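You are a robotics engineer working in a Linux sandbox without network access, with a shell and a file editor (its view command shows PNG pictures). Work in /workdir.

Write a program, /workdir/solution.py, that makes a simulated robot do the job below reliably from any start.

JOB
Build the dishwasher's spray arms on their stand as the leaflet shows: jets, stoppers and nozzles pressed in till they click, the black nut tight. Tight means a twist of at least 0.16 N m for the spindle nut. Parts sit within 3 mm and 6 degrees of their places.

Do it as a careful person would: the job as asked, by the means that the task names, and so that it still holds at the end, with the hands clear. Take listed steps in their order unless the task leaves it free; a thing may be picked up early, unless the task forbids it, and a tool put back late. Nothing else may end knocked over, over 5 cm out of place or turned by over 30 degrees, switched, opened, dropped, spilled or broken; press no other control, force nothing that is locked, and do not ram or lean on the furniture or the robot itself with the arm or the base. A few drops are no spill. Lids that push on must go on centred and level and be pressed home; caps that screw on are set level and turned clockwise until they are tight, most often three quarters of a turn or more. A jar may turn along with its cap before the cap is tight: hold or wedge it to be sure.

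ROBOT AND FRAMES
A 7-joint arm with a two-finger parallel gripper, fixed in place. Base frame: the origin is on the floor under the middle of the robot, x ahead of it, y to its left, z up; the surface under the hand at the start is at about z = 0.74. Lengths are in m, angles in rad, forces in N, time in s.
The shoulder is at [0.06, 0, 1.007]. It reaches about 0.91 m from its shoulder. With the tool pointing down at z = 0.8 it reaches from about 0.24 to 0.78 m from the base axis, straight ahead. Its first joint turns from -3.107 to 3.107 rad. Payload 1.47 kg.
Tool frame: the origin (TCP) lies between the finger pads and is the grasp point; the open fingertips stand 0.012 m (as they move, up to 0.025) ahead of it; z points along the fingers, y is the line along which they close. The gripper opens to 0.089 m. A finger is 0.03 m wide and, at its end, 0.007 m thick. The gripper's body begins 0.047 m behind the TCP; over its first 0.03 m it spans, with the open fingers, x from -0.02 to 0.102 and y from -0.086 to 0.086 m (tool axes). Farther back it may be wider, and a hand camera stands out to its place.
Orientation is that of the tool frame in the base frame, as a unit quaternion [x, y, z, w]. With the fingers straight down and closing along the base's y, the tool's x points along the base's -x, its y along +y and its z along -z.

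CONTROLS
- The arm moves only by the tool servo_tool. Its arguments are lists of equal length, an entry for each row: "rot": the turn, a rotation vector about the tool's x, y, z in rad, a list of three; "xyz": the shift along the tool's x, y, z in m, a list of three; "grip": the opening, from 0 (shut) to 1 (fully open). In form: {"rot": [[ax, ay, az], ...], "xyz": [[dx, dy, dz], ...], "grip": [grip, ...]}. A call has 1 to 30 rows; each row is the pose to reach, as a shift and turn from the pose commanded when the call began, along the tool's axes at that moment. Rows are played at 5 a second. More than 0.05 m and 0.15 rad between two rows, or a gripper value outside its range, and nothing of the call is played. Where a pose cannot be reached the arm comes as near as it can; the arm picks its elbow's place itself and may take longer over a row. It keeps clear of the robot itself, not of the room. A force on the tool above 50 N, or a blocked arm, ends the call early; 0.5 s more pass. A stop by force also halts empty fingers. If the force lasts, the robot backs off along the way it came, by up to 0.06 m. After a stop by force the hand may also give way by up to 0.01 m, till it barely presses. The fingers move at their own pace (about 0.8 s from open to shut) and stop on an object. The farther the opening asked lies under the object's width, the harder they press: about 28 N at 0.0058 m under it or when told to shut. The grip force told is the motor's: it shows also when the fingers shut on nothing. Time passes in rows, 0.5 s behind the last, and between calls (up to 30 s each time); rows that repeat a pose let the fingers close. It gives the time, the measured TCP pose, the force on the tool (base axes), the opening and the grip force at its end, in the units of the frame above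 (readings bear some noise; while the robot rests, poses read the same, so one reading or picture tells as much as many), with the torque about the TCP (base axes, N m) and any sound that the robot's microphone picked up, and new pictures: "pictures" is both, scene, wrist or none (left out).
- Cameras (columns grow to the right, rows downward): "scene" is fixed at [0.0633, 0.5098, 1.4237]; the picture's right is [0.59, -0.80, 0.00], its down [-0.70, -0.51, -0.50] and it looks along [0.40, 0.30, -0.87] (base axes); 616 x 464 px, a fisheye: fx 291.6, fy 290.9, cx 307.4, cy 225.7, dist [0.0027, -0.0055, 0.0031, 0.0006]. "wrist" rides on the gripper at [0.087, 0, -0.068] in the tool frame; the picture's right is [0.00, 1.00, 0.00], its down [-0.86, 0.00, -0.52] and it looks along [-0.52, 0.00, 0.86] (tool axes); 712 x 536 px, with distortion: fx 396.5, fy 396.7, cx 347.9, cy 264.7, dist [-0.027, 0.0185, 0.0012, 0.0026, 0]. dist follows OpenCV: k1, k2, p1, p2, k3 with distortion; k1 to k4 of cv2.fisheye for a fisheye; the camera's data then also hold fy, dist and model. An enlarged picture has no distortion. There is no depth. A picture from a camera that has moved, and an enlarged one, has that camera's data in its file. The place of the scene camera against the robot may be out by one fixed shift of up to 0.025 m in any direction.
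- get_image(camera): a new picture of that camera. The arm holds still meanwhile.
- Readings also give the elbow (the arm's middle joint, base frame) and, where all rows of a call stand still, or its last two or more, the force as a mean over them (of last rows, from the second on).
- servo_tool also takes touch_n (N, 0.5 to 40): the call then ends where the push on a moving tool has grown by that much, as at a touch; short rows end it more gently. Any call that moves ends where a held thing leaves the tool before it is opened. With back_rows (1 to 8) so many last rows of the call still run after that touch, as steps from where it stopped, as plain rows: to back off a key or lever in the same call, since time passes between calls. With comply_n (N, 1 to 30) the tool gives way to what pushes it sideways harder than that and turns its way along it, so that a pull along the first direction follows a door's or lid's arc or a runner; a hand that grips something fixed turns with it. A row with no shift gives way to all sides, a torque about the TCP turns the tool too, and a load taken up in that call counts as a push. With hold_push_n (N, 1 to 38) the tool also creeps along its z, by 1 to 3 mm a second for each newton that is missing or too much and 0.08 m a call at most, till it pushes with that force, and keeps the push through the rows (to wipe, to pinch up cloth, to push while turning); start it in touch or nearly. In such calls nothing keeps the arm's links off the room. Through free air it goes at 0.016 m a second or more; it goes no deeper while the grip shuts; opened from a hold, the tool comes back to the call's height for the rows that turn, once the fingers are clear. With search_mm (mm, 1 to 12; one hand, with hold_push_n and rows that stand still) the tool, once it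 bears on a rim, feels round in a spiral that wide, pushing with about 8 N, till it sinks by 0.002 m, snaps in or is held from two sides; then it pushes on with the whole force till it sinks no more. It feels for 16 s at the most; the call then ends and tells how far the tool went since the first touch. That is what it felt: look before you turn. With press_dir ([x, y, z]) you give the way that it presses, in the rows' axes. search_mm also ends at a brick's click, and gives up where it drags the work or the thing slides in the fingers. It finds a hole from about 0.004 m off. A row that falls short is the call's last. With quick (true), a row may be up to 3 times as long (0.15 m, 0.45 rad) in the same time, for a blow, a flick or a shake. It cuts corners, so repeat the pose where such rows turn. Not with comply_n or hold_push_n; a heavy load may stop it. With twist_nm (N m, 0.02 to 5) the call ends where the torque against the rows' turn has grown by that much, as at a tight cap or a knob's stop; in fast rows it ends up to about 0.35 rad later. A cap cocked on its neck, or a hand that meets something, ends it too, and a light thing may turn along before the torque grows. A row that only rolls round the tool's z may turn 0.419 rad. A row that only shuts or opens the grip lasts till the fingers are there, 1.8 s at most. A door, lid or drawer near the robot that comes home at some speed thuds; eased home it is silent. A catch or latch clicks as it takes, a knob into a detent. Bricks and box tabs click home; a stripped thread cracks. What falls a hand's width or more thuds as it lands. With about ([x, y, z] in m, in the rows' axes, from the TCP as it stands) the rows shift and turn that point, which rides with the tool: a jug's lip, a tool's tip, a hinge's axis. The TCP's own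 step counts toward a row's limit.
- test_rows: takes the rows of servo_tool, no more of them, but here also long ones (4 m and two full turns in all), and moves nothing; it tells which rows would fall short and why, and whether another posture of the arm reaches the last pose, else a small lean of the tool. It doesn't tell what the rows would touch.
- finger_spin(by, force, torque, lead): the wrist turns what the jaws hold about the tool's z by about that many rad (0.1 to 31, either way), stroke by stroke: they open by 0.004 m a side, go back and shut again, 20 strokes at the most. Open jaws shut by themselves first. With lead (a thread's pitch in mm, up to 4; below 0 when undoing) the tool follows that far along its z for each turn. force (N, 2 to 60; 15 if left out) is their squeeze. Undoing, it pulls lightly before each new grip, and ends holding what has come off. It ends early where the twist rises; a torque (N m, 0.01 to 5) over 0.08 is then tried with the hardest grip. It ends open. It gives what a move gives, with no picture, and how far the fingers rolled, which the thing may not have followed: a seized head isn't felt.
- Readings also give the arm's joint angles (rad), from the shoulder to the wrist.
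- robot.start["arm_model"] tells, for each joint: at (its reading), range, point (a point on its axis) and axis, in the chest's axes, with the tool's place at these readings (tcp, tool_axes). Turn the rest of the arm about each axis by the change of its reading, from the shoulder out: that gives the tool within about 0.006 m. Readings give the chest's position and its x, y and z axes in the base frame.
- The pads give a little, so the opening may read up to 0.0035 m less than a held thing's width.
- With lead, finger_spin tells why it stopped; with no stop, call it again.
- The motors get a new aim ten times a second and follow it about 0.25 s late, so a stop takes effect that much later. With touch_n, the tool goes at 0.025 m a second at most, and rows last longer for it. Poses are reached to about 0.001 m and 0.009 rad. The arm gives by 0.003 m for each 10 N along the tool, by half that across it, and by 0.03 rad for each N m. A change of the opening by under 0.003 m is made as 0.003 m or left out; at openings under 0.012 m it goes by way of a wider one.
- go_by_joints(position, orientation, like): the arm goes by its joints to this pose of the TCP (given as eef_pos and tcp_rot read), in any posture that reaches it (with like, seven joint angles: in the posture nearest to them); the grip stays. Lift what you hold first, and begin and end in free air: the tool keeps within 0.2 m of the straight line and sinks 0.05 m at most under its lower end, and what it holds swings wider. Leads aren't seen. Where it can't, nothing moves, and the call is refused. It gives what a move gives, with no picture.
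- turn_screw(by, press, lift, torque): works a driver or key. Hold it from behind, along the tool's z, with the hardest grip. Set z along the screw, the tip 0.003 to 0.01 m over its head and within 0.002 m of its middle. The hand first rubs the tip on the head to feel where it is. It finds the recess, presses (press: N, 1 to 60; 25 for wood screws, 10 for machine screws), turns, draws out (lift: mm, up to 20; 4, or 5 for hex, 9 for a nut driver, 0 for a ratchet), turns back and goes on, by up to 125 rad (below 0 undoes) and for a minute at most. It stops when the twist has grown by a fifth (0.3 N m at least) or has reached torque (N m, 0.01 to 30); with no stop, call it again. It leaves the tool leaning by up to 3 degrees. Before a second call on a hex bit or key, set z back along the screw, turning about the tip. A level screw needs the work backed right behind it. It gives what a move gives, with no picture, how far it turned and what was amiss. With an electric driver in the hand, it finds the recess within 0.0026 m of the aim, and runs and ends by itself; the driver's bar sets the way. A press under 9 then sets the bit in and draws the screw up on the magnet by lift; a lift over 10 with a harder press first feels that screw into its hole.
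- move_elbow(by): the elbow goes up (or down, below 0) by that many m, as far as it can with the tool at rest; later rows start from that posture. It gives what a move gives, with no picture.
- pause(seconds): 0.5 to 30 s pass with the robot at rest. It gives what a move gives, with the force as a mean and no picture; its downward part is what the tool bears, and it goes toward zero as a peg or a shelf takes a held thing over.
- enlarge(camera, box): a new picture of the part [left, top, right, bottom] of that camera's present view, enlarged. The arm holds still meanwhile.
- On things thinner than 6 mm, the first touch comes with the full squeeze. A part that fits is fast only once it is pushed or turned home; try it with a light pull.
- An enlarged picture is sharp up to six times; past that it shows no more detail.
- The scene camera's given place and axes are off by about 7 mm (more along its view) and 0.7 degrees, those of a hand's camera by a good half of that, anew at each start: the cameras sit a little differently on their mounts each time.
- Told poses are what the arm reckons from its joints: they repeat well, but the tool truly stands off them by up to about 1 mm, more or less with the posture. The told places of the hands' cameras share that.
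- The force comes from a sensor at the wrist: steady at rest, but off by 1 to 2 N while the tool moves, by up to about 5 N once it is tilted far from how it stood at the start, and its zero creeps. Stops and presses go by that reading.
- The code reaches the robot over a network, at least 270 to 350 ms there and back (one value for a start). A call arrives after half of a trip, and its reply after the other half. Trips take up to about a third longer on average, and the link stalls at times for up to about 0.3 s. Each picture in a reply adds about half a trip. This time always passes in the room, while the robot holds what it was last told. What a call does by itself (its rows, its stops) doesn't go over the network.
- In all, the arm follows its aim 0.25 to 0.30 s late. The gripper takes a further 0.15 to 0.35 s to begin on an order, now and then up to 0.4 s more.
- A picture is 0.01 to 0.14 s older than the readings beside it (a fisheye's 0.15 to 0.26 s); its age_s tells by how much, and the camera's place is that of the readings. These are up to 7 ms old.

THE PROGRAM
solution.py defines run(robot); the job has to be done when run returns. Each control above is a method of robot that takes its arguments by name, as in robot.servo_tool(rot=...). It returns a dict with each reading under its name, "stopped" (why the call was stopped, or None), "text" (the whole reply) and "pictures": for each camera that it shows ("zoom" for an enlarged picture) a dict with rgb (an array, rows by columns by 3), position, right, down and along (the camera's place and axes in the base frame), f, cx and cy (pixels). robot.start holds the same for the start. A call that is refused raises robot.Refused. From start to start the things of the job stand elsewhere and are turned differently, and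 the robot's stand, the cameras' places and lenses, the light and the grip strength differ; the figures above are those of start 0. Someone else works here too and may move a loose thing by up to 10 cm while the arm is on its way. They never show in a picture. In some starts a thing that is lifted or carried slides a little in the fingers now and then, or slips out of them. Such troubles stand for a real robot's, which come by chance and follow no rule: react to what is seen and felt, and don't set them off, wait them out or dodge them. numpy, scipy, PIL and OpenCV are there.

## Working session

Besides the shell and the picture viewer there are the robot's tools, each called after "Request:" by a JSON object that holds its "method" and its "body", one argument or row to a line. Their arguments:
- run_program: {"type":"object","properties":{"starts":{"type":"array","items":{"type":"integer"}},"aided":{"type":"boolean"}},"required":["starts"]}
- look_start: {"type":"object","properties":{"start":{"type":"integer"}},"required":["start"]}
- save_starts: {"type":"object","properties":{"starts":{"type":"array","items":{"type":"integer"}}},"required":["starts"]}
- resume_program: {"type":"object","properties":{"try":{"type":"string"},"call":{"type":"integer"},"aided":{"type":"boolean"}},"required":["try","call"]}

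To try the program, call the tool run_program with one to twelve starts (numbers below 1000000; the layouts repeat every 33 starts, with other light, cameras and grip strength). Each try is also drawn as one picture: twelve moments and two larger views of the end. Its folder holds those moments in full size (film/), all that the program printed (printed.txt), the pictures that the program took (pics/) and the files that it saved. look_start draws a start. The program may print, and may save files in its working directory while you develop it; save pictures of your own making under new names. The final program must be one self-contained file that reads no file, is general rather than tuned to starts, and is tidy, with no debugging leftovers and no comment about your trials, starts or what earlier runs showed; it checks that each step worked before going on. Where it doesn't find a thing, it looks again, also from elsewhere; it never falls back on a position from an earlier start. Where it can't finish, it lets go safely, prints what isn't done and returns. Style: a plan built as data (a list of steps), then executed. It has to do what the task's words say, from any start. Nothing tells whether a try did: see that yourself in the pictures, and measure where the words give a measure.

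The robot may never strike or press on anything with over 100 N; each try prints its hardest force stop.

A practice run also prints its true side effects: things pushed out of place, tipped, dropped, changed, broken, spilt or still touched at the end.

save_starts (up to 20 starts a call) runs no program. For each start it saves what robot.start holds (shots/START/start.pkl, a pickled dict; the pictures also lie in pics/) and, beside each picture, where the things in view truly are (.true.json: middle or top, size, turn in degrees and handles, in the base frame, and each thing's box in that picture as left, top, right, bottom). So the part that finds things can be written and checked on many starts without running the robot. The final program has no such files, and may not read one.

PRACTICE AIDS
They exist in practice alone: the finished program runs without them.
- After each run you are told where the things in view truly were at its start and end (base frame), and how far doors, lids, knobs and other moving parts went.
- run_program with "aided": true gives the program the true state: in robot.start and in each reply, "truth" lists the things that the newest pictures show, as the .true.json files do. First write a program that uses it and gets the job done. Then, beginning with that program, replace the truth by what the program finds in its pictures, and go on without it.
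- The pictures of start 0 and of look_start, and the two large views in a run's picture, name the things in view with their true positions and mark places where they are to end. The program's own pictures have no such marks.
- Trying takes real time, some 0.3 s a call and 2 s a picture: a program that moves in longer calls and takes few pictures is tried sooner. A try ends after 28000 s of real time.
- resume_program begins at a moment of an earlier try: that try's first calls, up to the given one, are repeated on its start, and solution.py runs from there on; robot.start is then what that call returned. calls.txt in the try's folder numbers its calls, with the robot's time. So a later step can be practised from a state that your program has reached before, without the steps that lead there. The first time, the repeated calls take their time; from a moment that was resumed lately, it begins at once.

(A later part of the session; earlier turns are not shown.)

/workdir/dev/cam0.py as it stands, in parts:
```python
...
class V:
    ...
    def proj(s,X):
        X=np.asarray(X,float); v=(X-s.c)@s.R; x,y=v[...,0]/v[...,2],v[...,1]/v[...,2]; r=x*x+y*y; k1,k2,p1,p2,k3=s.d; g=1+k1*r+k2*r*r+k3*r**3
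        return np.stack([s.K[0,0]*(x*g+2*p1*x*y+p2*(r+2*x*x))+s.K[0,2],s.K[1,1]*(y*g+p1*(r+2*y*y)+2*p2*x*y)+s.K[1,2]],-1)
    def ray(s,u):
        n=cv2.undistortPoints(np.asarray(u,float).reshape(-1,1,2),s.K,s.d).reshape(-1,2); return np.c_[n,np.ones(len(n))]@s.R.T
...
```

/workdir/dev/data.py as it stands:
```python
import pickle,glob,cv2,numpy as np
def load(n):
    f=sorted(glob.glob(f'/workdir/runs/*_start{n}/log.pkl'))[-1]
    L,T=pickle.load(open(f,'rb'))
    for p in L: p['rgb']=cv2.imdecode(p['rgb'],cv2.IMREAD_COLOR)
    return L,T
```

```bash
cd /workdir; cat dev/fcal.py; cat dev/fcal2.py; cat dev/fcal3.py; cat dev/d1.py
```

```text
from data import load
from cam0 import *
import sys,os
from scipy.ndimage import map_coordinates
MP=np.array([.087,0,-.068]); MR=np.array([[0,1,0],[-.8565,0,-.5162],[-.5162,0,.8565]]).T
def edges(g):
    xo,yo,zt,yi,zp,xi=g; out=[]
    for s in(1,-1):
        out+=[((xo,s*yo,z),(0,0,1),(0,s,0)) for z in np.linspace(zt-0.012,zt-0.002,8)]
        out+=[((xo,s*y,zt),(0,1,0),(0,0,1)) for y in np.linspace(yo-0.0038,yo-0.001,5)]
        out+=[((x,s*yi,zp),(1,0,0),(0,-s,0)) for x in np.linspace(-0.009,0.009,10)]
        out+=[((xi,s*yi,z),(0,0,1),(0,-s,0)) for z in np.linspace(-0.012,0.006,12)]
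    return [np.array(a,float) for a in zip(*out)]
def tv(P,cal):
    Q=dict(P); Q['position']=MP; Q['right'],Q['down'],Q['along']=MR.T; return V(Q,cal)
def normals(v,E):
    u=v.proj(E[0]); t=v.proj(E[0]+1e-3*E[1])-u; n=t[:,::-1]*[1,-1]; n/=np.linalg.norm(n,axis=1)[:,None]
    return u,n*np.sign(((v.proj(E[0]+1e-3*E[2])-u)*n).sum(1))[:,None]
def samp(im,u): return map_coordinates(im,[u[...,1],u[...,0]],order=1,mode='nearest')
G=np.array([.015,.0515,.0129,.0445,.0125,-.015])
def observe(W):
    im=np.median([p['rgb'][...,1] for p in W],0).astype(np.float32); lg=cv2.GaussianBlur(np.log(im+5),(0,0),1.5)
    v=tv(W[0],np.zeros(6)); E=edges(G); u,n=normals(v,E); sh=np.stack(np.meshgrid(np.arange(-40,41),np.arange(-40,41)),-1).reshape(-1,1,2)
    f=u.copy()
    for k in (slice(0,35),slice(35,70)):
        sc=(samp(lg,u[k]+sh+2*n[k])-samp(lg,u[k]+sh-2*n[k])).sum(1); f[k]+=sh[sc.argmax()]
    cal=least_squares(lambda c:np.r_[(v.set(c).proj(E[0])-f).ravel(),c*3e3*[1,1,1,1,1,1]*[0.1,0.1,.1,.3,.3,.3]],np.zeros(6),x_scale=1e-3).x
    for w in (5,3):
        u,n=normals(v.set(cal),E); t=np.arange(-w,w+.01,.1); pr=samp(cv2.GaussianBlur(im,(0,0),.7),u[:,None]+t[:,None]*n[:,None]); d=np.gradient(pr,axis=1); d=np.clip(d-0.4*d.max(1,keepdims=True),0,None)+1e-9
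        f=u+n*((d*t).sum(1)/d.sum(1))[:,None]
        r=least_squares(lambda c:np.r_[((v.set(c).proj(E[0])-f)*n).sum(1)/.15,c/[.004,.004,.004,.007,.007,.007]],cal,x_scale=1e-3,loss='soft_l1'); cal=r.x
    return f,n,cal,np.std(r.fun[:70])*.15
def matches(W):
    W=[V(p) for p in W]; sift=cv2.SIFT_create(contrastThreshold=0.02,enable_precise_upscale=True); F=[]
    for v in W:
        k,d=sift.detectAndCompute(cv2.cvtColor(v.rgb,cv2.COLOR_RGB2GRAY),None); F.append((np.array([x.pt for x in k]),d,np.array([x.size for x in k])))
    M=[]
    for i in range(len(W)):
        for j in range(i):
            m=cv2.BFMatcher().knnMatch(F[i][1],F[j][1],k=2); m=np.array([(a.queryIdx,a.trainIdx) for a,b in m if a.distance<.75*b.distance]).reshape(-1,2)
            if len(m)==0: continue
            a,b=F[i][0][m[:,0]],F[j][0][m[:,1]]
            ok=(np.linalg.norm(W[i].hit(a,.75)-W[j].hit(b,.75),axis=1)<0.03)&(F[i][2][m[:,0]]<10)
            if ok.sum(): M.append((i,j,a[ok],b[ok]))
    def res(c):
        for v in W: v.set(c)
        out=[]
        for i,j,a,b in M:
            ra,rb=W[i].ray(a),W[j].ray(b); n=np.cross(ra,rb); n/=np.linalg.norm(n,axis=1)[:,None]
            out.append(n@(W[i].c-W[j].c))
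        return np.concatenate(out)*1e3
    return res
if __name__=='__main__':
    D={}
    for n in range(33,66):
        L,T=load(n); W=[p for p in L if 'dist' in p]
        f,nn,cal,sd=observe(W); res=matches(W)
        r=least_squares(res,cal,loss='cauchy',f_scale=.3,x_scale=1e-3); cov=np.linalg.inv(r.jac.T@r.jac+np.eye(6)*1e3)*.09
        print(n,cal*1e3,round(sd,2),r.x*1e3,len(r.fun))
        W[0].pop('rgb'); W[0]['rgb']=None; D[n]=(W[0],f,nn,cal,r.x,cov)
    print(np.sqrt(np.diag(cov))*1e3)
    pickle.dump(D,open('fcal.pkl','wb'))
import fcal
from fcal import *
D=pickle.load(open('fcal.pkl','rb'))
def joint(keys,G0):
    def res(x):
        E=edges(x[:6]); out=[(x[:6]-G0)/0.01]
        for k,n in enumerate(keys):
            P,f,nn,cal,sc,cov=D[n]; c=x[6+6*k:12+6*k]; i=[0,1,3,4,5]
            out+=[((tv(P,c).proj(E[0])-f)*nn).sum(1)/.2,(c-sc)[i]/(3*np.sqrt(np.diag(cov))[i]),[c[2]/0.003]]
        return np.concatenate(out)
    r=least_squares(res,np.r_[G0,np.concatenate([D[n][4]*[1,1,0,1,1,1] for n in keys])],x_scale=1e-3,loss='soft_l1',max_nfev=25)
    return r
keys=[n for n in D if n not in(34,41,57)]
r=joint(keys,G); print(r.x[:6]*1e3); F=r.fun[6:].reshape(len(keys),-1); print(F[:,:70].mean(0).round(1)*.2,F[:,:70].std()*.2,F[:,70:].mean(0),F[:,70:].std(0))
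fcal.G[:]=r.x[:6]
for n in D:
    L,T=load(n); W=[p for p in L if 'dist' in p]; f,nn,cal,sd=observe(W); D[n]=(D[n][0],f,nn,cal)+D[n][4:]
r=joint(list(D),G); print(r.x[:6]*1e3); F=r.fun[6:].reshape(len(D),-1); print(F[:,:70].mean(0).round(1)*.2,F[:,:70].std()*.2,F[:,70:].mean(0),F[:,70:].std(0))
d=np.array([D[n][3]-D[n][4] for n in D])*1e3; print(d.mean(0),d.std(0)); C=r.x[6:].reshape(-1,6)*1e3; print(C.mean(0),C.std(0))
pickle.dump(D,open('fcal.pkl','wb'))
import fcal
from fcal import *
D=pickle.load(open('fcal.pkl','rb'))
G[:]=np.array([16.2092,52.4295,9.4499,45.1662,10.3152,-14.5187])*1e-3
E=edges(G)
for n in D:
    P,f,nn,cal,sc,cov=D[n]; v=tv(P,cal)
    r=least_squares(lambda c:np.r_[(((v.set(c).proj(E[0])-f)*nn).sum(1)+c[6])/.15,c[:6]/[.004,.004,.006,.005,.005,.005]],np.r_[cal,0],x_scale=1e-3)
    e=r.fun[:70]*.15
    print(n,(r.x[:6]*1e3).round(1),r.x[6].round(2),e.std().round(2),np.array([a.mean() for a in np.split(e,[8,13,23,35,43,48,58])]).round(2),((r.x[:6]-sc)*1e3)[[0,1,3,4,5]].round(1))
def run(robot):
    h=H(robot); a=Arm(robot.start); T={}
    def note(r):
        for t in r or []: T.setdefault((t['name'],tuple(np.round(t['centre'],2))),t)
    note(robot.start['truth'])
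    def goto(p,R):
        q=a.solve(p,R)
        if q is None: print('no ik',p); return False
        n=int(np.ceil(np.abs(q-h.q).max()/1.2)); q0=h.q.copy()
        try:
            for k in range(1,n+1):
                qq=q0+(q-q0)*k/n; x,Q,_,_=a.fk(qq); h.goj(x,Q,qq)
        except robot.Refused as e: print('refused',e); return False
        return True
    def down(c,dh=0):
        c=np.array(c,float); d=c[:2]-[0.06,0]; r=np.linalg.norm(d); c[:2]=[0.06,0]+d*min(1,0.72/r)*max(1,0.36/r)
        R=tool(np.arctan2(d[1],d[0])+dh,0.54); return goto(h.view(c,R,0),R)
    az=np.arctan2(h.p[1],h.p[0]-0.06)
    down([0.06+0.47*np.cos(az),0.47*np.sin(az),1.2]); note(h.pic('first')['truth'])
    w=[t for t in T.values() if t['name']=='wash arm'][0]; r=[t for t in T.values() if t['name']=='rinse arm'][0]
    S=(np.array(w['centre'])+r['centre'])/2; S[2]=0
    ang=np.radians((w['yaw']+90+90)%180-90); ang=np.radians(45) if ang>np.radians(20) else 0
    W=np.array([np.cos(ang),np.sin(ang),0]); U=np.array([W[1],-W[0],0])
    for u,ww,z,dh in [(-.3,-.02,1.15,0),(-.12,0,1.06,-1),(0,0,1.15,0),(.12,0,1.06,1),(.3,-.02,1.15,0),(0,0,1.03,0)]:
        if down(S+u*U+ww*W+[0,0,z],dh): note(h.pic('survey')['truth'])
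    note(h.zoom_at(S+[0,0,0.77],0.1,'stand')['truth'])
    P=sorted([t for t in T.values() if max(t['size'])<0.04],key=lambda t:np.arctan2(t['centre'][1],t['centre'][0]-0.06))
    for t in P:
        c=np.array(t['centre'])
        if down([c[0],c[1],1.02]): h.zoom_at(c,0.04,t['name'])['part']=t
    for p in h.log: p['rgb']=cv2.imencode('.png',p['rgb'])[1]
    pickle.dump((h.log,list(T.values())),open('log.pkl','wb')); print(len(P),len(h.log))
```

View /workdir/start0/pics/000_scene.png

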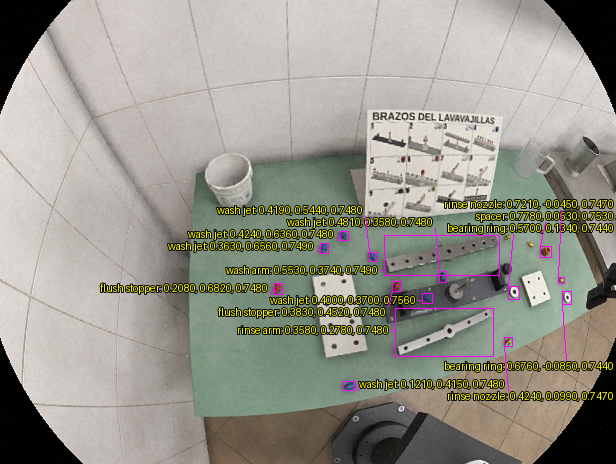

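View /workdir/start0/pics/000_wrist.png

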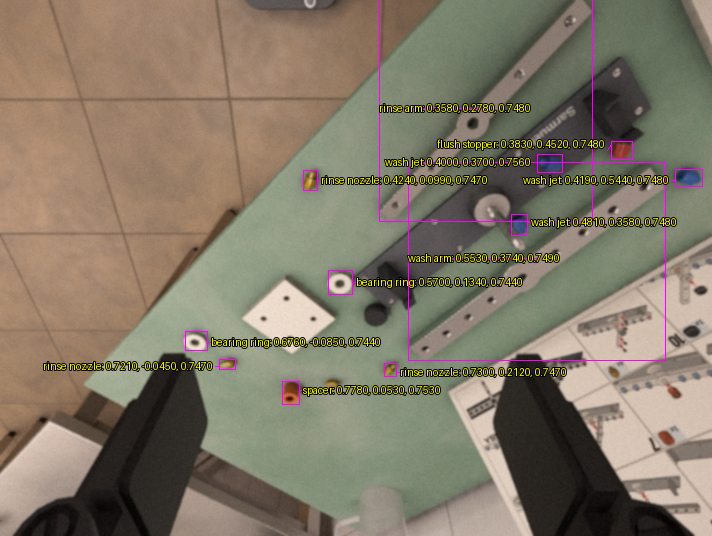

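```bash
cd /workdir/dev; cat > v1.py <<'E'
from data import load
import numpy as np,cv2,sys
rng=np.random.default_rng(1); ims=[]
for n in range(33,66):
    L,T=load(n); Z=[p for p in L if 'part' in p]
    for i in rng.choice(len(Z),2,replace=False) if len(Z)>2 else []:
        im=Z[i]['rgb']; ims.append(cv2.resize(im,(150,150),interpolation=cv2.INTER_AREA))
print(im.shape,Z[0]['f'],Z[0]['part'])
ims=ims[:60]
cv2.imwrite('/tmp/m.png',np.vstack([np.hstack(ims[i:i+10]) for i in range(0,60,10)])[...,::-1])
E
python3 v1.py; ls ../runs; ls ../runs/023_start0/pics ../runs/013_start0/pics ../runs/012_start0/pics | tr '\n' ' '
```

```text
(539, 712, 3) 1854.9 {'name': 'bearing ring', 'centre': [0.53, -0.049, 0.744], 'size': [0.032, 0.032, 0.009], 'yaw': 172.0, 'tilt': 0, 'foot_top_z': [0.74, 0.749]}
003_start0
004_start0
005_start0
006_start0
007_start1
008_start1
009_start0
010_start0
011_start0
012_start0
013_start0
014_start0
015_start0
016_start0
017_start0
018_start0
019_start0
020_start0
021_start0
022_start0
023_start0
024_start0
025_start33
025_start34
025_start35
026_start36
026_start37
026_start38
026_start39
026_start40
026_start41
026_start42
026_start43
026_start44
026_start45
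027_start46
027_start47
027_start48
027_start49
027_start50
027_start51
027_start52
027_start53
027_start54
027_start55
028_start56
028_start57
028_start58
028_start59
028_start60
028_start61
028_start62
028_start63
028_start64
028_start65
../runs/012_start0/pics: 043_wrist.json 043_wrist.png 046_zoom.json 046_zoom.png 049_zoom.json 049_zoom.png 056_wrist.json 056_wrist.png 057_zoom.json 057_zoom.png 059_zoom.json 059_zoom.png 080_zoom.json 080_zoom.png 081_scene.json 081_scene.png 084_zoom.json 084_zoom.png 085_scene.json 085_scene.png  ../runs/013_start0/pics: 098_zoom.json 098_zoom.png 101_scene.json 101_scene.png 113_zoom.json 113_zoom.png 115_scene.json 115_scene.png 118_scene.json 118_scene.png 127_zoom.json 127_zoom.png 130_scene.json 130_scene.png 142_zoom.json 142_zoom.png 144_scene.json 144_scene.png 145_zoom.json 145_zoom.png  ../runs/023_start0/pics: 191_zoom.json 191_zoom.png 196_zoom.json 196_zoom.png 200_zoom.json 200_zoom.png 203_zoom.json 203_zoom.png 206_zoom.json 206_zoom.png 209_zoom.json 209_zoom.png 212_zoom.json 212_zoom.png 216_zoom.json 216_zoom.png 219_zoom.json 219_zoom.png 222_zoom.json 222_zoom.png 225_zoom.json 225_zoom.png 228_zoom.json 228_zoom.png 231_zoom.json 231_zoom.png 
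```

View /tmp/m.png

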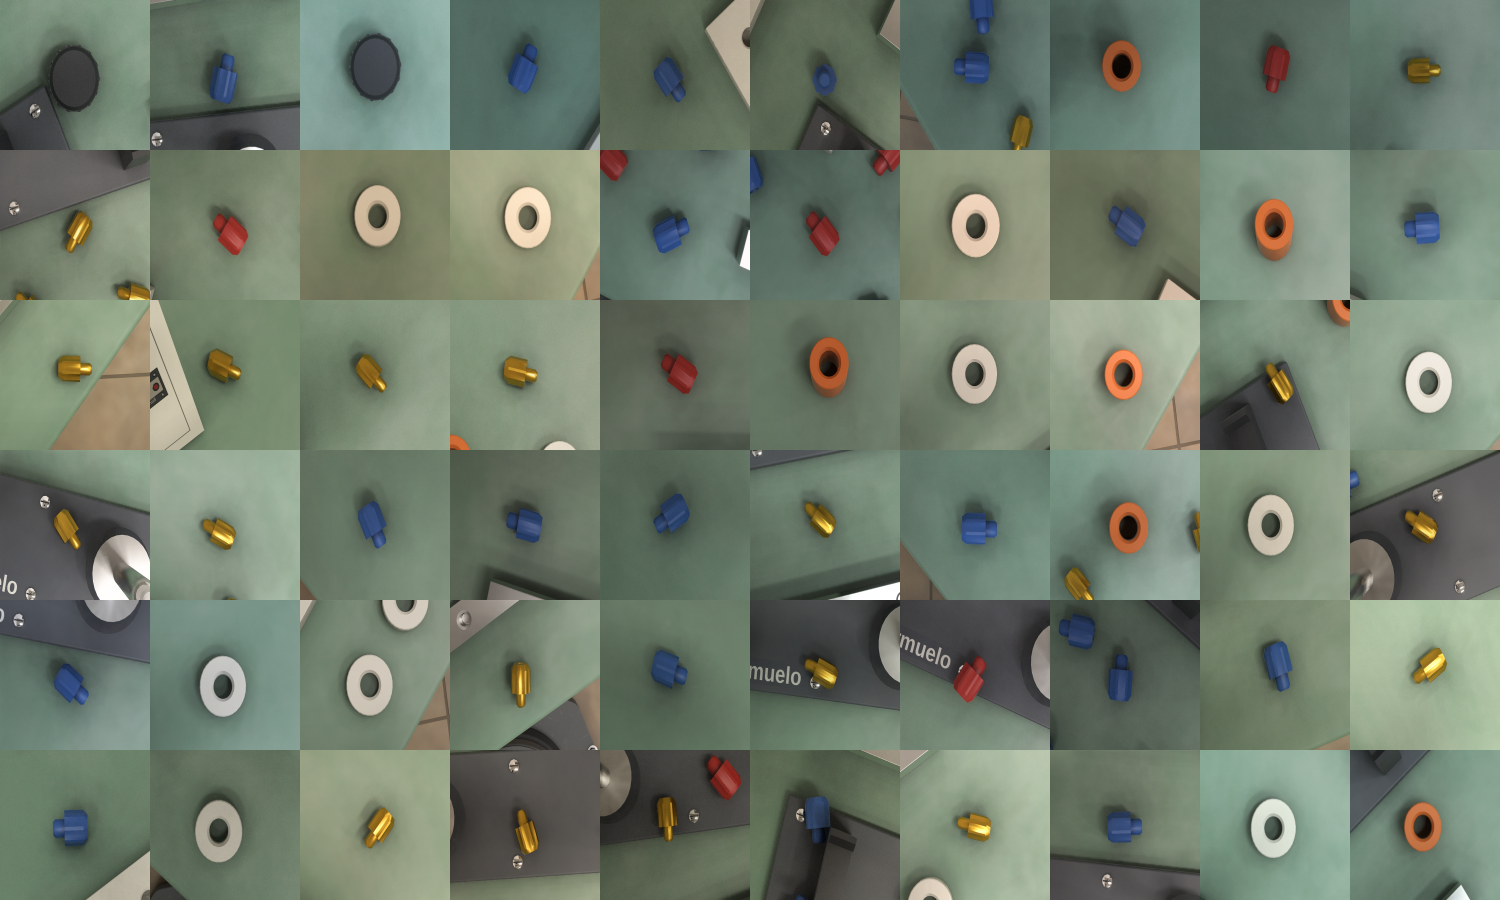

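```bash
cd /workdir/runs; ls 024_start0/pics 022_start0/pics| tr '\n' ' '; python3 - <<'E'
import cv2,numpy as np
F=['012_start0/pics/080_zoom.png','013_start0/pics/098_zoom.png','013_start0/pics/113_zoom.png','023_start0/pics/191_zoom.png','023_start0/pics/196_zoom.png','013_start0/pics/127_zoom.png']
I=[cv2.resize(cv2.imread(f),(534,402)) for f in F]
cv2.imwrite('/tmp/m.png',np.vstack([np.hstack(I[:3]),np.hstack(I[3:])]))
E
```

```text
022_start0/pics: 191_zoom.json 191_zoom.png  024_start0/pics: 202_zoom.json 202_zoom.png 204_zoom.json 204_zoom.png 206_zoom.json 206_zoom.png 208_zoom.json 208_zoom.png 210_zoom.json 210_zoom.png 212_zoom.json 212_zoom.png 214_zoom.json 214_zoom.png 216_zoom.json 216_zoom.png 
```

View /tmp/m.png

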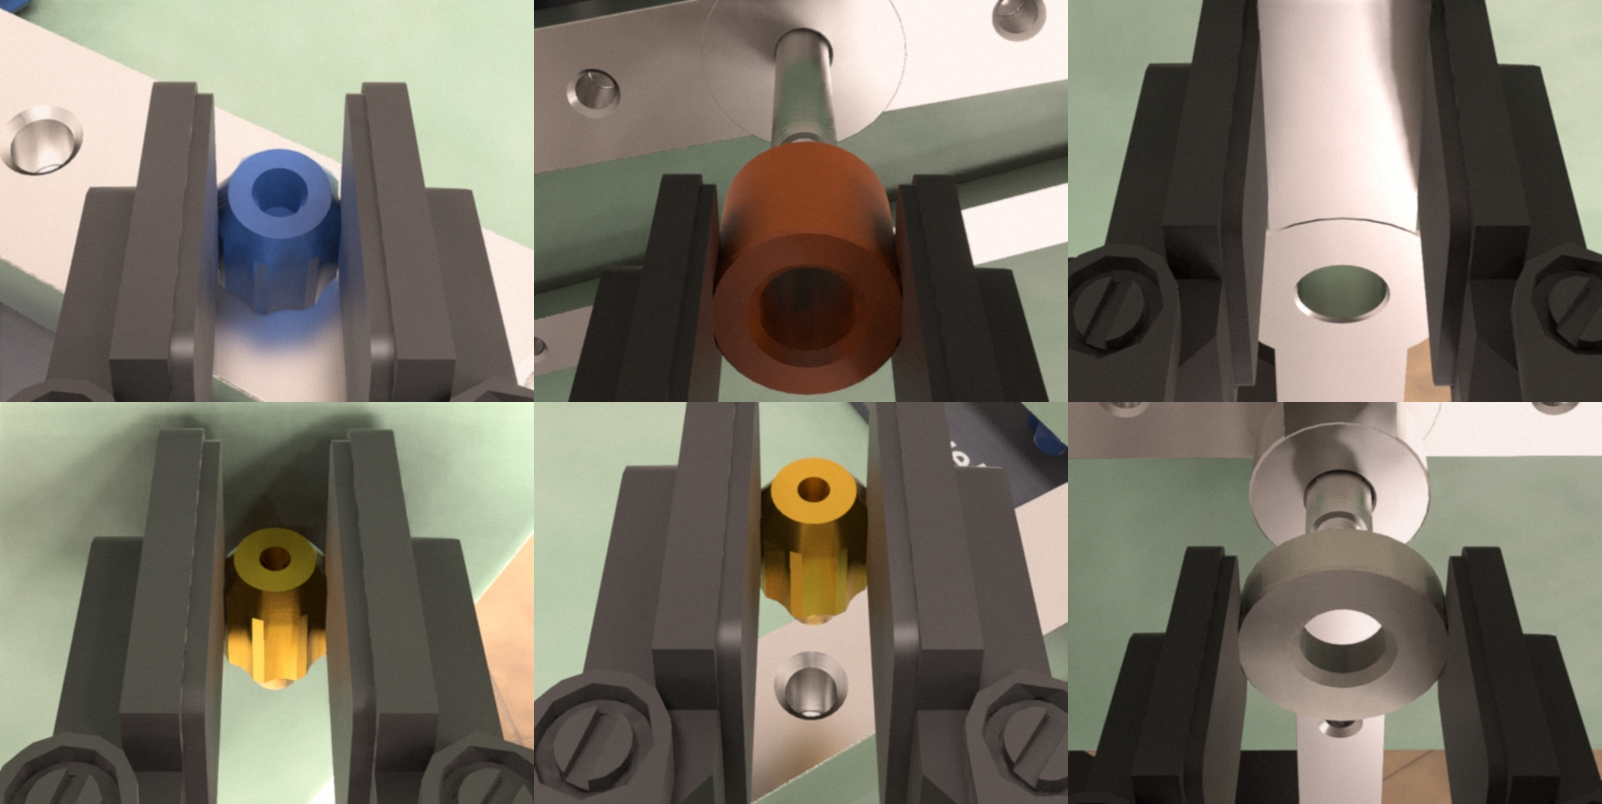

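```bash
cd /workdir/dev; cat > v2.py <<'E'
from data import load
import numpy as np,cv2,sys
ims=[]
for n in (34,43,58):
    L,T=load(n); W=[p for p in L if 'dist' in p]
    ims.append(np.hstack([cv2.resize(W[i]['rgb'],(445,335),interpolation=cv2.INTER_AREA) for i in (0,1,3,5)]))
cv2.imwrite('/tmp/m.png',np.vstack(ims)[...,::-1])
E
python3 v2.py
```

```text
(no output)
```

View /tmp/m.png

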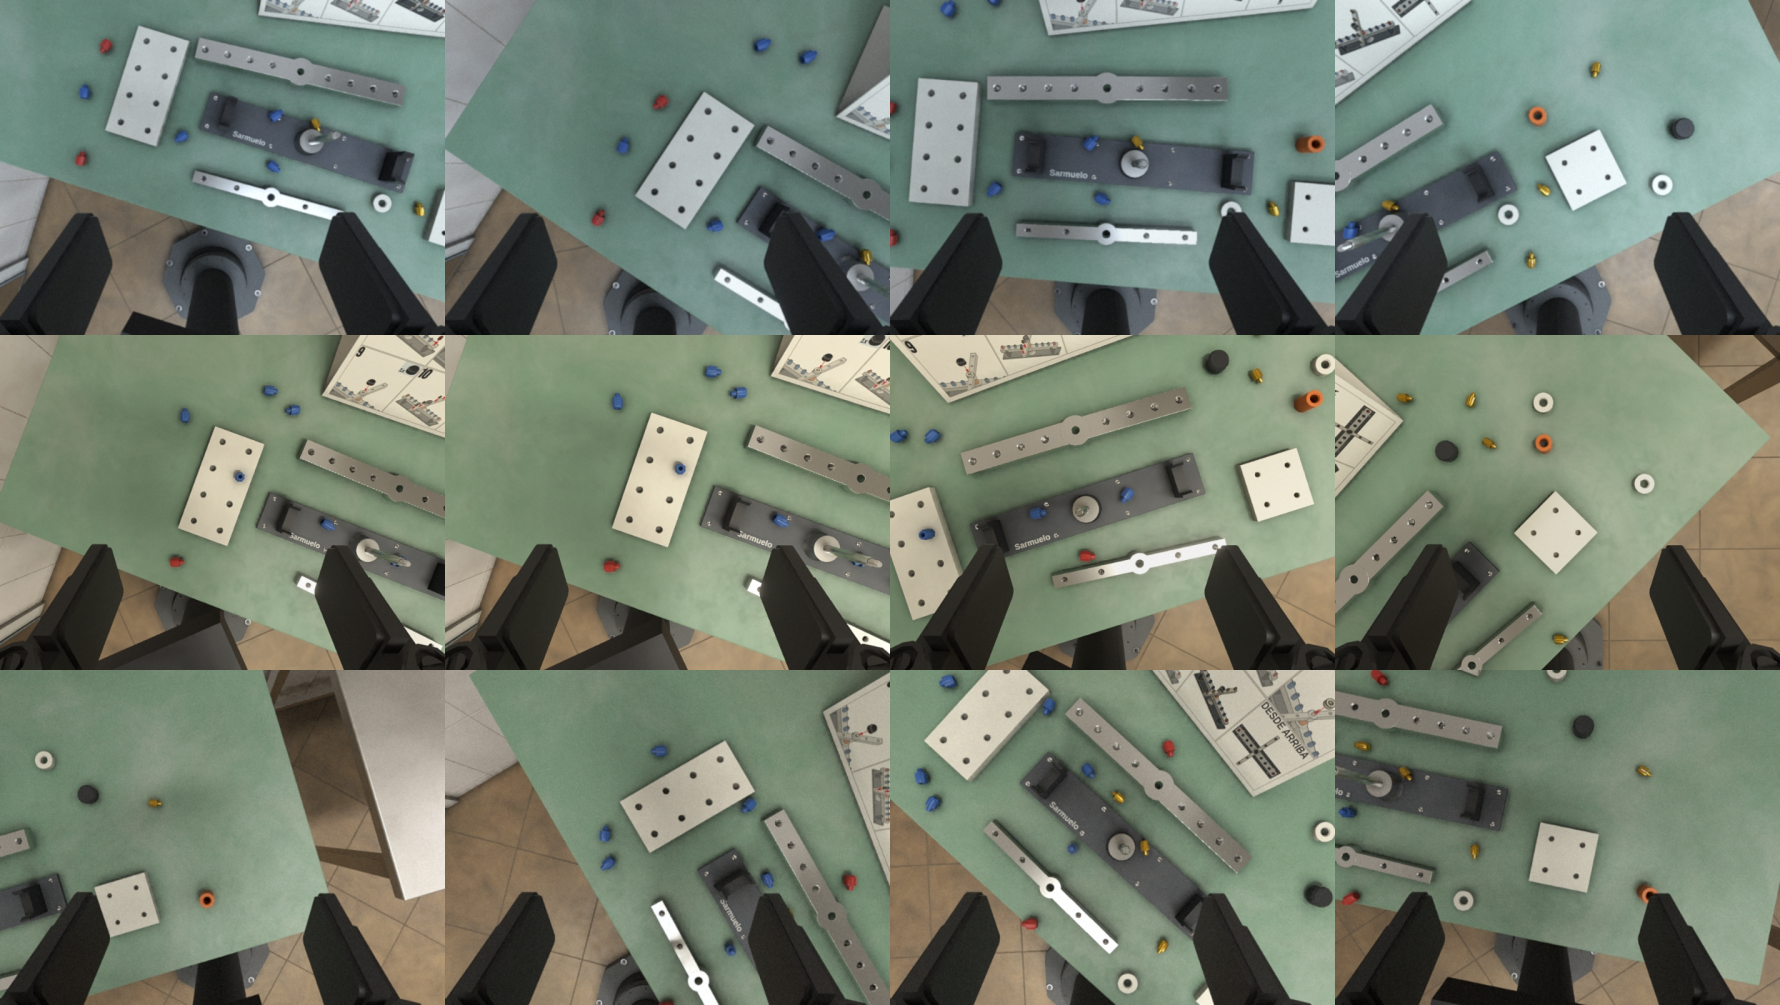

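```bash
cd /workdir/dev; cat > s1.py <<'E'
from data import load
from cam0 import *
import collections
D=pickle.load(open('fcal.pkl','rb'))
S=collections.defaultdict(list); tabs=[]; odd=[]
for n in range(33,66):
    L,T=load(n); cal=D[n][3]
    W=[p for p in L if 'dist' in p]
    a=np.concatenate([np.log(p['rgb'][::4,::4].reshape(-1,3)+8.) for p in W]); g=a[(a[:,1]>a[:,0]+.04)&(a[:,1]>a[:,2]-.05)&(a[:,1]>4)]
    t=np.median(np.c_[g[:,0]-g[:,1],g[:,2]-g[:,1],g[:,1]],0); tabs.append(t)
    for p in L:
        if 'part' not in p: continue
        q=p['part']; v=V(p,cal); c=np.array(q['centre']); lg=np.log(cv2.GaussianBlur(p['rgb'],(0,0),2)+8.); F=np.dstack([lg[...,0]-lg[...,1],lg[...,2]-lg[...,1],lg[...,1]])-t
        r={'bearing ring':.012,'spacer':.0105}.get(q['name'],.003); th=np.arange(12)*np.pi/6
        u=v.proj(c+[0,0,q['size'][2]/2*(r>.005)]+r*np.c_[np.cos(th),np.sin(th),0*th]).round().astype(int)
        if (u<0).any() or (u>=[712,530]).any(): continue
        S[q['name']]+=list(F[u[:,1],u[:,0]])
        S['table'].append(np.median(F[::8,::8].reshape(-1,3),0))
    for q in T:
        if max(q['size'])<.04:
            r=np.hypot(q['centre'][0]-.06,q['centre'][1])
            if (q['size'][0]<.025 and (abs(q['tilt']-90)>2)) or (q['size'][0]>.025 and (q['tilt'] or q['foot_top_z'][0]>.741)): odd.append((n,q['name'],q['centre'][2],q['tilt']))
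            if r>.70: S['far'+q['name']].append([r])
tabs=np.array(tabs); print(tabs.min(0),tabs.mean(0),tabs.max(0))
for k,v in S.items(): print(k,len(v),np.percentile(v,[0,2,50,98,100],axis=0).T.round(2).tolist())
print(odd); print([q for q in T if max(q['size'])>.04]); print([q for q in T if 'jet' in q['name']][0])
E
python3 s1.py; grep -h -o "heard[^,]*" ../runs/02[34]*/printed.txt | sort | uniq -c | head; cat e13.py | head -60
```

```text
[-0.2172 -0.2531  4.8903] [-0.1357 -0.1486  5.011 ] [-0.064  -0.0588  5.1705]
bearing ring 792 [[0.1, 0.12, 0.17, 0.18, 0.19], [0.06, 0.06, 0.08, 0.11, 0.15], [0.09, 0.14, 0.33, 0.52, 0.54]]
table 503 [[-0.03, -0.03, 0.01, 0.13, 0.16], [-0.02, -0.02, 0.0, 0.16, 0.17], [-0.58, -0.45, -0.16, 0.17, 0.27]]
rinse nozzle 1476 [[0.11, 0.17, 0.4, 0.45, 0.53], [-1.28, -0.99, -0.9, -0.36, 0.01], [-1.17, -0.61, -0.24, 0.48, 0.61]]
spacer 396 [[0.39, 0.6, 0.72, 0.78, 0.8], [-0.54, -0.49, -0.39, -0.25, -0.11], [-0.57, -0.53, -0.31, 0.0, 0.04]]
spindle nut 264 [[0.12, 0.14, 0.16, 0.18, 0.19], [0.12, 0.12, 0.14, 0.16, 0.17], [-1.11, -1.09, -0.89, -0.43, -0.41]]
wash jet 2328 [[-0.3, -0.24, -0.19, -0.07, 0.02], [0.42, 0.49, 0.58, 0.61, 0.63], [-2.01, -0.88, -0.59, -0.28, -0.08]]
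flush stopper 780 [[0.75, 0.81, 1.08, 1.15, 1.21], [-0.01, 0.02, 0.06, 0.1, 0.12], [-1.34, -1.23, -0.97, -0.5, -0.29]]
farspacer 13 [[0.71, 0.71, 0.75, 0.82, 0.83]]
farwash jet 20 [[0.71, 0.72, 0.74, 0.84, 0.86]]
farrinse nozzle 22 [[0.7, 0.7, 0.75, 0.84, 0.85]]
farflush stopper 6 [[0.71, 0.71, 0.71, 0.75, 0.76]]
farbearing ring 17 [[0.7, 0.71, 0.74, 0.8, 0.8]]
farspindle nut 4 [[0.72, 0.72, 0.81, 0.82, 0.82]]
[(35, 'wash jet', 0.752, 180), (43, 'wash jet', 0.758, 0), (58, 'wash jet', 0.752, 180)]
[{'name': 'wash arm', 'centre': [0.47, 0.361, 0.749], 'size': [0.37, 0.048, 0.018], 'yaw': 130.0, 'tilt': 0, 'foot_top_z': [0.74, 0.758]}, {'name': 'rinse arm', 'centre': [0.202, 0.277, 0.748], 'size': [0.28, 0.034, 0.016], 'yaw': -47.0, 'tilt': 0, 'foot_top_z': [0.74, 0.756]}]
{'name': 'wash jet', 'centre': [0.286, 0.492, 0.748], 'size': [0.017, 0.017, 0.024], 'yaw': -110.0, 'tilt': 90, 'foot_top_z': [0.738, 0.758]}
def run(robot):
    h=X(robot); h.grip=0; p=h.p+[0,0,0.0236]; h.cp=p-[0,0,0.024]; f0=np.array([-0.4,-0.7,-0.8])
    def sc():
        r=robot.enlarge(camera='scene',box=[452,322,482,345]); P=r['pictures']['zoom']; P['tag']='sc'; h.log.append(P)
        print('    ',[(t['name'],t['centre'],t['yaw'],t['tilt']) for t in r['truth'] if 'rinse' in t['name'] and t['centre'][2]>0.76])
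    def say(t): print(t,'p',(h.p-p)@EX*1e3//.1/10,(h.p-p)@EY*1e3//.1/10,(h.p-p)[2]*1e3//.1/10,'f',round((h.f-f0)@EX,1),round((h.f-f0)@EY,1),(h.f-f0)[2],h.last.get('heard'),h.last['stopped'])
    for k in range(14):
        h.move(h.cp+(h.f-f0)*[1,1,0]*0.0003-[0,0,0.0015],hold=2); say('push'); sc()
        if h.f[2]>25 or 'heard' in h.last: break
    h.dump()
```

```bash
cd /workdir/dev; python3 - <<'E'
import pickle,cv2,numpy as np
L=pickle.load(open('../runs/008_start1/log.pkl','rb'))
for i,p in enumerate(L): print(i,p['tag'],round(p['o'],4),p['f'],'dist' in p)
W=[p for p in L if 'dist' in p]
sel=[W[-3],W[-2],W[-1]]
cv2.imwrite('/tmp/m.png',np.hstack([cv2.resize((255*(p['rgb'][236:,:400]/255.)**.5).astype(np.uint8),None,fx=1.5,fy=1.5) for p in sel])[...,::-1])
E
```

```text
0 side 0.0888 970.3 False
1 fing 0.0888 396.5 True
2 side 0.0297 970.3 False
3 fing 0.0297 396.5 True
4 side 0.0 970.3 False
5 fing 0.0 396.5 True
6 side 0.0 399.4 False
7 front 0.0888 970.3 False
8 front 0.0299 970.3 False
9 front 0.0 970.3 False
10 front 0.0 399.4 False
11 t 0.0 396.5 True
12 t 0.014 396.5 True
13 t 0.0168 396.5 True
14 t 0.026 396.5 True
15 t 0.0361 396.5 True
16 t 0.0499 396.5 True
17 t 0.0888 396.5 True
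```

View /tmp/m.png

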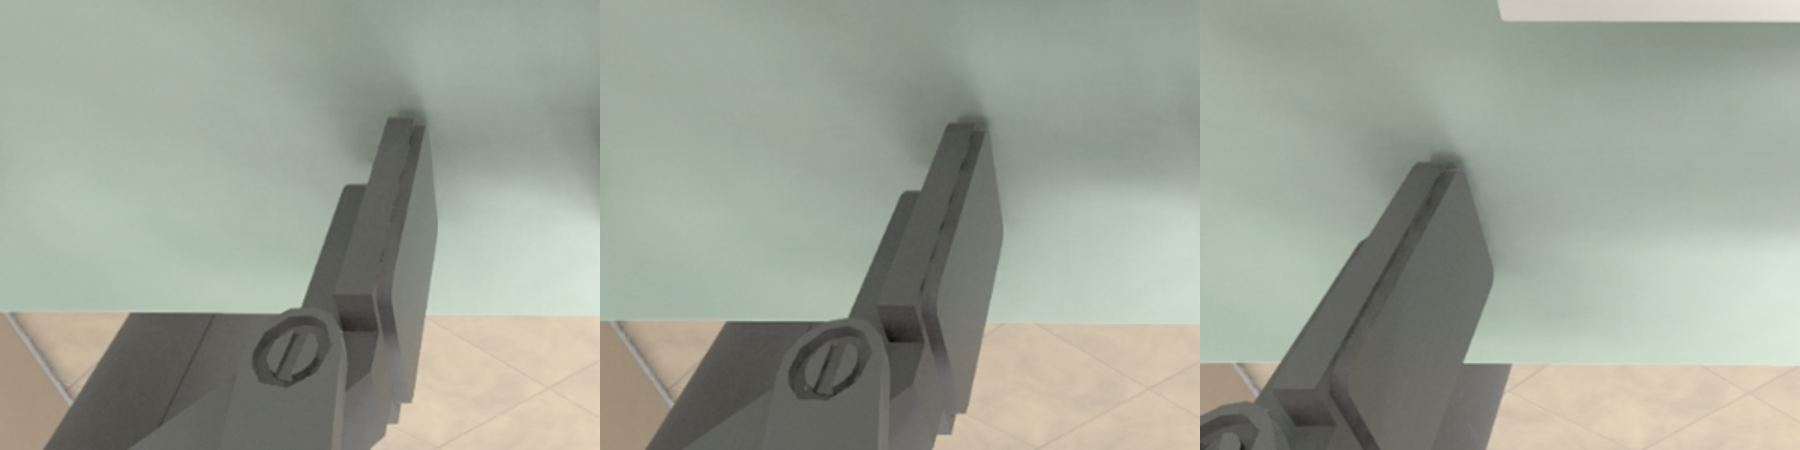

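```bash
cd /workdir/dev; cat > v3.py <<'E'
from cam0 import *
L=pickle.load(open('../runs/008_start1/log.pkl','rb'))
MP=np.array([.087,0,-.068]); MR=np.array([[0,1,0],[-.8565,0,-.5162],[-.5162,0,.8565]]).T
out=[]
for i,ax in((2,1),(8,0),(0,1),(7,0)):
    P=L[i]; v=V(P); d=P['tR'].T@(v.c-P['tp']); print(d)
    k=int(np.argmax(abs(d[:2]))); e=np.eye(3)[1-k]
    a,b=np.meshgrid(np.arange(-.1,.1,.0005),np.arange(-.13,.05,.0005))
    X=P['tp']+(a[...,None]*e+b[...,None]*[0,0,1])@P['tR'].T
    u=v.proj(X).astype(np.float32); im=cv2.remap(P['rgb'],u[...,0],u[...,1],1); im=(255*(im/255.)**.5).astype(np.uint8)
    im[::40,::4]=(255,0,0); im[::4,::40]=(255,0,0); out.append(im)
cv2.imwrite('/tmp/m.png',np.hstack(out)[...,::-1])
P=L[15]; Q=dict(P); Q['position']=MP; Q['right'],Q['down'],Q['along']=MR.T; v=V(Q)
for name,u,x in(('tip',(390,118),.016),('pad',(425,124),.015),('rib',(345,185),.006),('rib',(345,185),.009),('rib2',(302,307),.006),('end',(336,295),.016),('link',(255,360),.018),('link',(295,310),.018)):
    r=v.ray([u[0]/1.5,u[1]/1.5+236])[0]; print(name,(v.c+r*(x-v.c[0])/r[0])*1e3)
E
python3 v3.py
```

```text
[-0.0003  0.4773 -0.2402]
[ 0.4768  0.0006 -0.2411]
[-0.0003  0.4773 -0.2402]
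[ 0.4768  0.0006 -0.2411]
tip [ 16.     -25.297   22.0006]
pad [ 15.     -18.5716  21.4423]
rib [  6.     -33.5882  14.3013]
rib [  9.     -32.3442  11.2531]
rib2 [  6.     -33.6593 -11.5922]
end [ 16.     -25.4134 -16.6953]
link [ 18.     -32.115  -27.0783]
link [ 18.     -29.4483 -20.3889]
```

View /tmp/m.png

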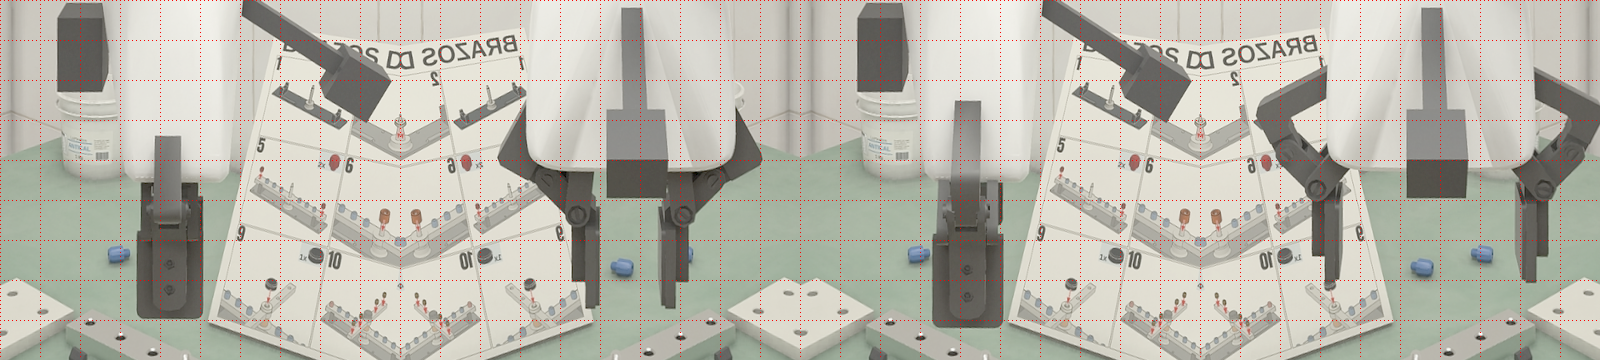

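```bash
cd /workdir; head -c 1500 runs/027_start46/calls.txt; echo; cat runs/027_start46/printed.txt | head -8 | cut -c1-250; grep -l refused runs/02[5-8]*/printed.txt; ls shots | tr '\n' ' '; python3 - <<'E'
import pickle,numpy as np,glob
np.set_printoptions(precision=3,suppress=True,linewidth=160)
for n in (0,1,13,20):
    s=pickle.load(open(f'shots/{n}/start.pkl','rb')); print(n,s['eef_pos'],s['pictures']['scene']['position'],s['joint angles'])
print(s.keys()); print(s['arm_model'])
E
```

```text
1 0.7 s get_image
2 4.4 s go_by_joints
3 6.7 s go_by_joints
4 8.8 s go_by_joints
5 11.1 s go_by_joints
6 11.5 s get_image
7 13.8 s go_by_joints
8 15.8 s go_by_joints
9 16.3 s get_image
10 18.4 s go_by_joints
11 18.8 s get_image
12 19.4 s enlarge
13 21.7 s go_by_joints
14 22.1 s enlarge
15 24.7 s go_by_joints
16 25.1 s enlarge
17 26.9 s go_by_joints
18 27.2 s enlarge
19 29.6 s go_by_joints
20 30.0 s enlarge
21 31.6 s go_by_joints
22 31.9 s enlarge
23 35.0 s go_by_joints
24 35.4 s enlarge
25 37.0 s go_by_joints
26 37.5 s enlarge
27 39.9 s go_by_joints
28 40.3 s enlarge
29 42.1 s go_by_joints
30 42.5 s enlarge
31 44.3 s go_by_joints
32 44.7 s enlarge
33 48.0 s go_by_joints
34 48.4 s enlarge

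refused it found no way there; nothing moved
refused it found no way there; nothing moved
refused it found no way there; nothing moved
refused it found no way there; nothing moved
11 16
runs/027_start46/printed.txt
0 1 10 11 12 13 14 15 16 17 18 19 2 20 21 22 23 24 25 26 27 28 29 3 30 31 32 4 5 6 7 8 9 0 [0.3643, 0.144, 1.1268] [0.063 0.51  1.424] [1.216, -0.559, -0.531, 2.005, -0.272, 1.628, -2.403]
1 [0.376, -0.2103, 1.0686] [ 0.067 -0.472  1.29 ] [-0.674, -0.339, 0.072, 2.089, 0.024, 1.389, 2.531]
13 [0.2311, 0.3051, 1.0516] [ 0.207 -0.475  1.435] [1.047, -0.44, 0.009, 2.222, 0.005, 1.358, -2.087]
20 [0.3943, 0.2422, 1.1005] [ 0.398 -0.468  1.288] [0.77, -0.218, -0.124, 1.888, -0.028, 1.471, -2.491]
dict_keys(['stopped', 'text', 't', 'eef_pos', 'tcp_rot', 'wrist_force', 'torque', 'opening', 'finger_force', 'joint angles', 'elbow', 'chest position', 'chest axes', 'pictures', 'arm_model'])
{'at': [0.76952, -0.21852, -0.12409, 1.88775, -0.02705, 1.47044, -2.49076], 'range': [[-3.05433, 3.05433], [-2.02458, 2.05949], [-3.05433, 3.05433], [-0.05236, 3.15905], [-3.05433, 3.05433], [-1.65806, 3.10669], [-3.05433, 3.05433]], 'point': [[0.06, 0.0, 0.0], [0.06, 0.0, 0.0], [0.0144, -0.0442, 0.286], [0.0554, -0.0135, 0.2973], [0.3339, 0.1961, 0.3402], [0.3339, 0.1961, 0.3402], [0.3944, 0.2422, 0.2432]], 'axis': [[0.0, 0.0, 1.0], [-0.6958, 0.7182, 0.0], [-0.1557, -0.1509, 0.9762], [-0.6037, 0.7968, 0.0268], [0.7914, 0.603, -0.0998], [-0.6061, 0.7954, -0.0001], [0.0003, 0.0001, -1.0]], 'slides': [False, False, False, False, False, False, False], 'tcp': [0.3944, 0.2422, 0.0934], 'tool_axes': [[-1.0, -0.0002, -0.0003], [-0.0002, 1.0, 0.0001], [0.0003, 0.0001, -1.0]]}
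```

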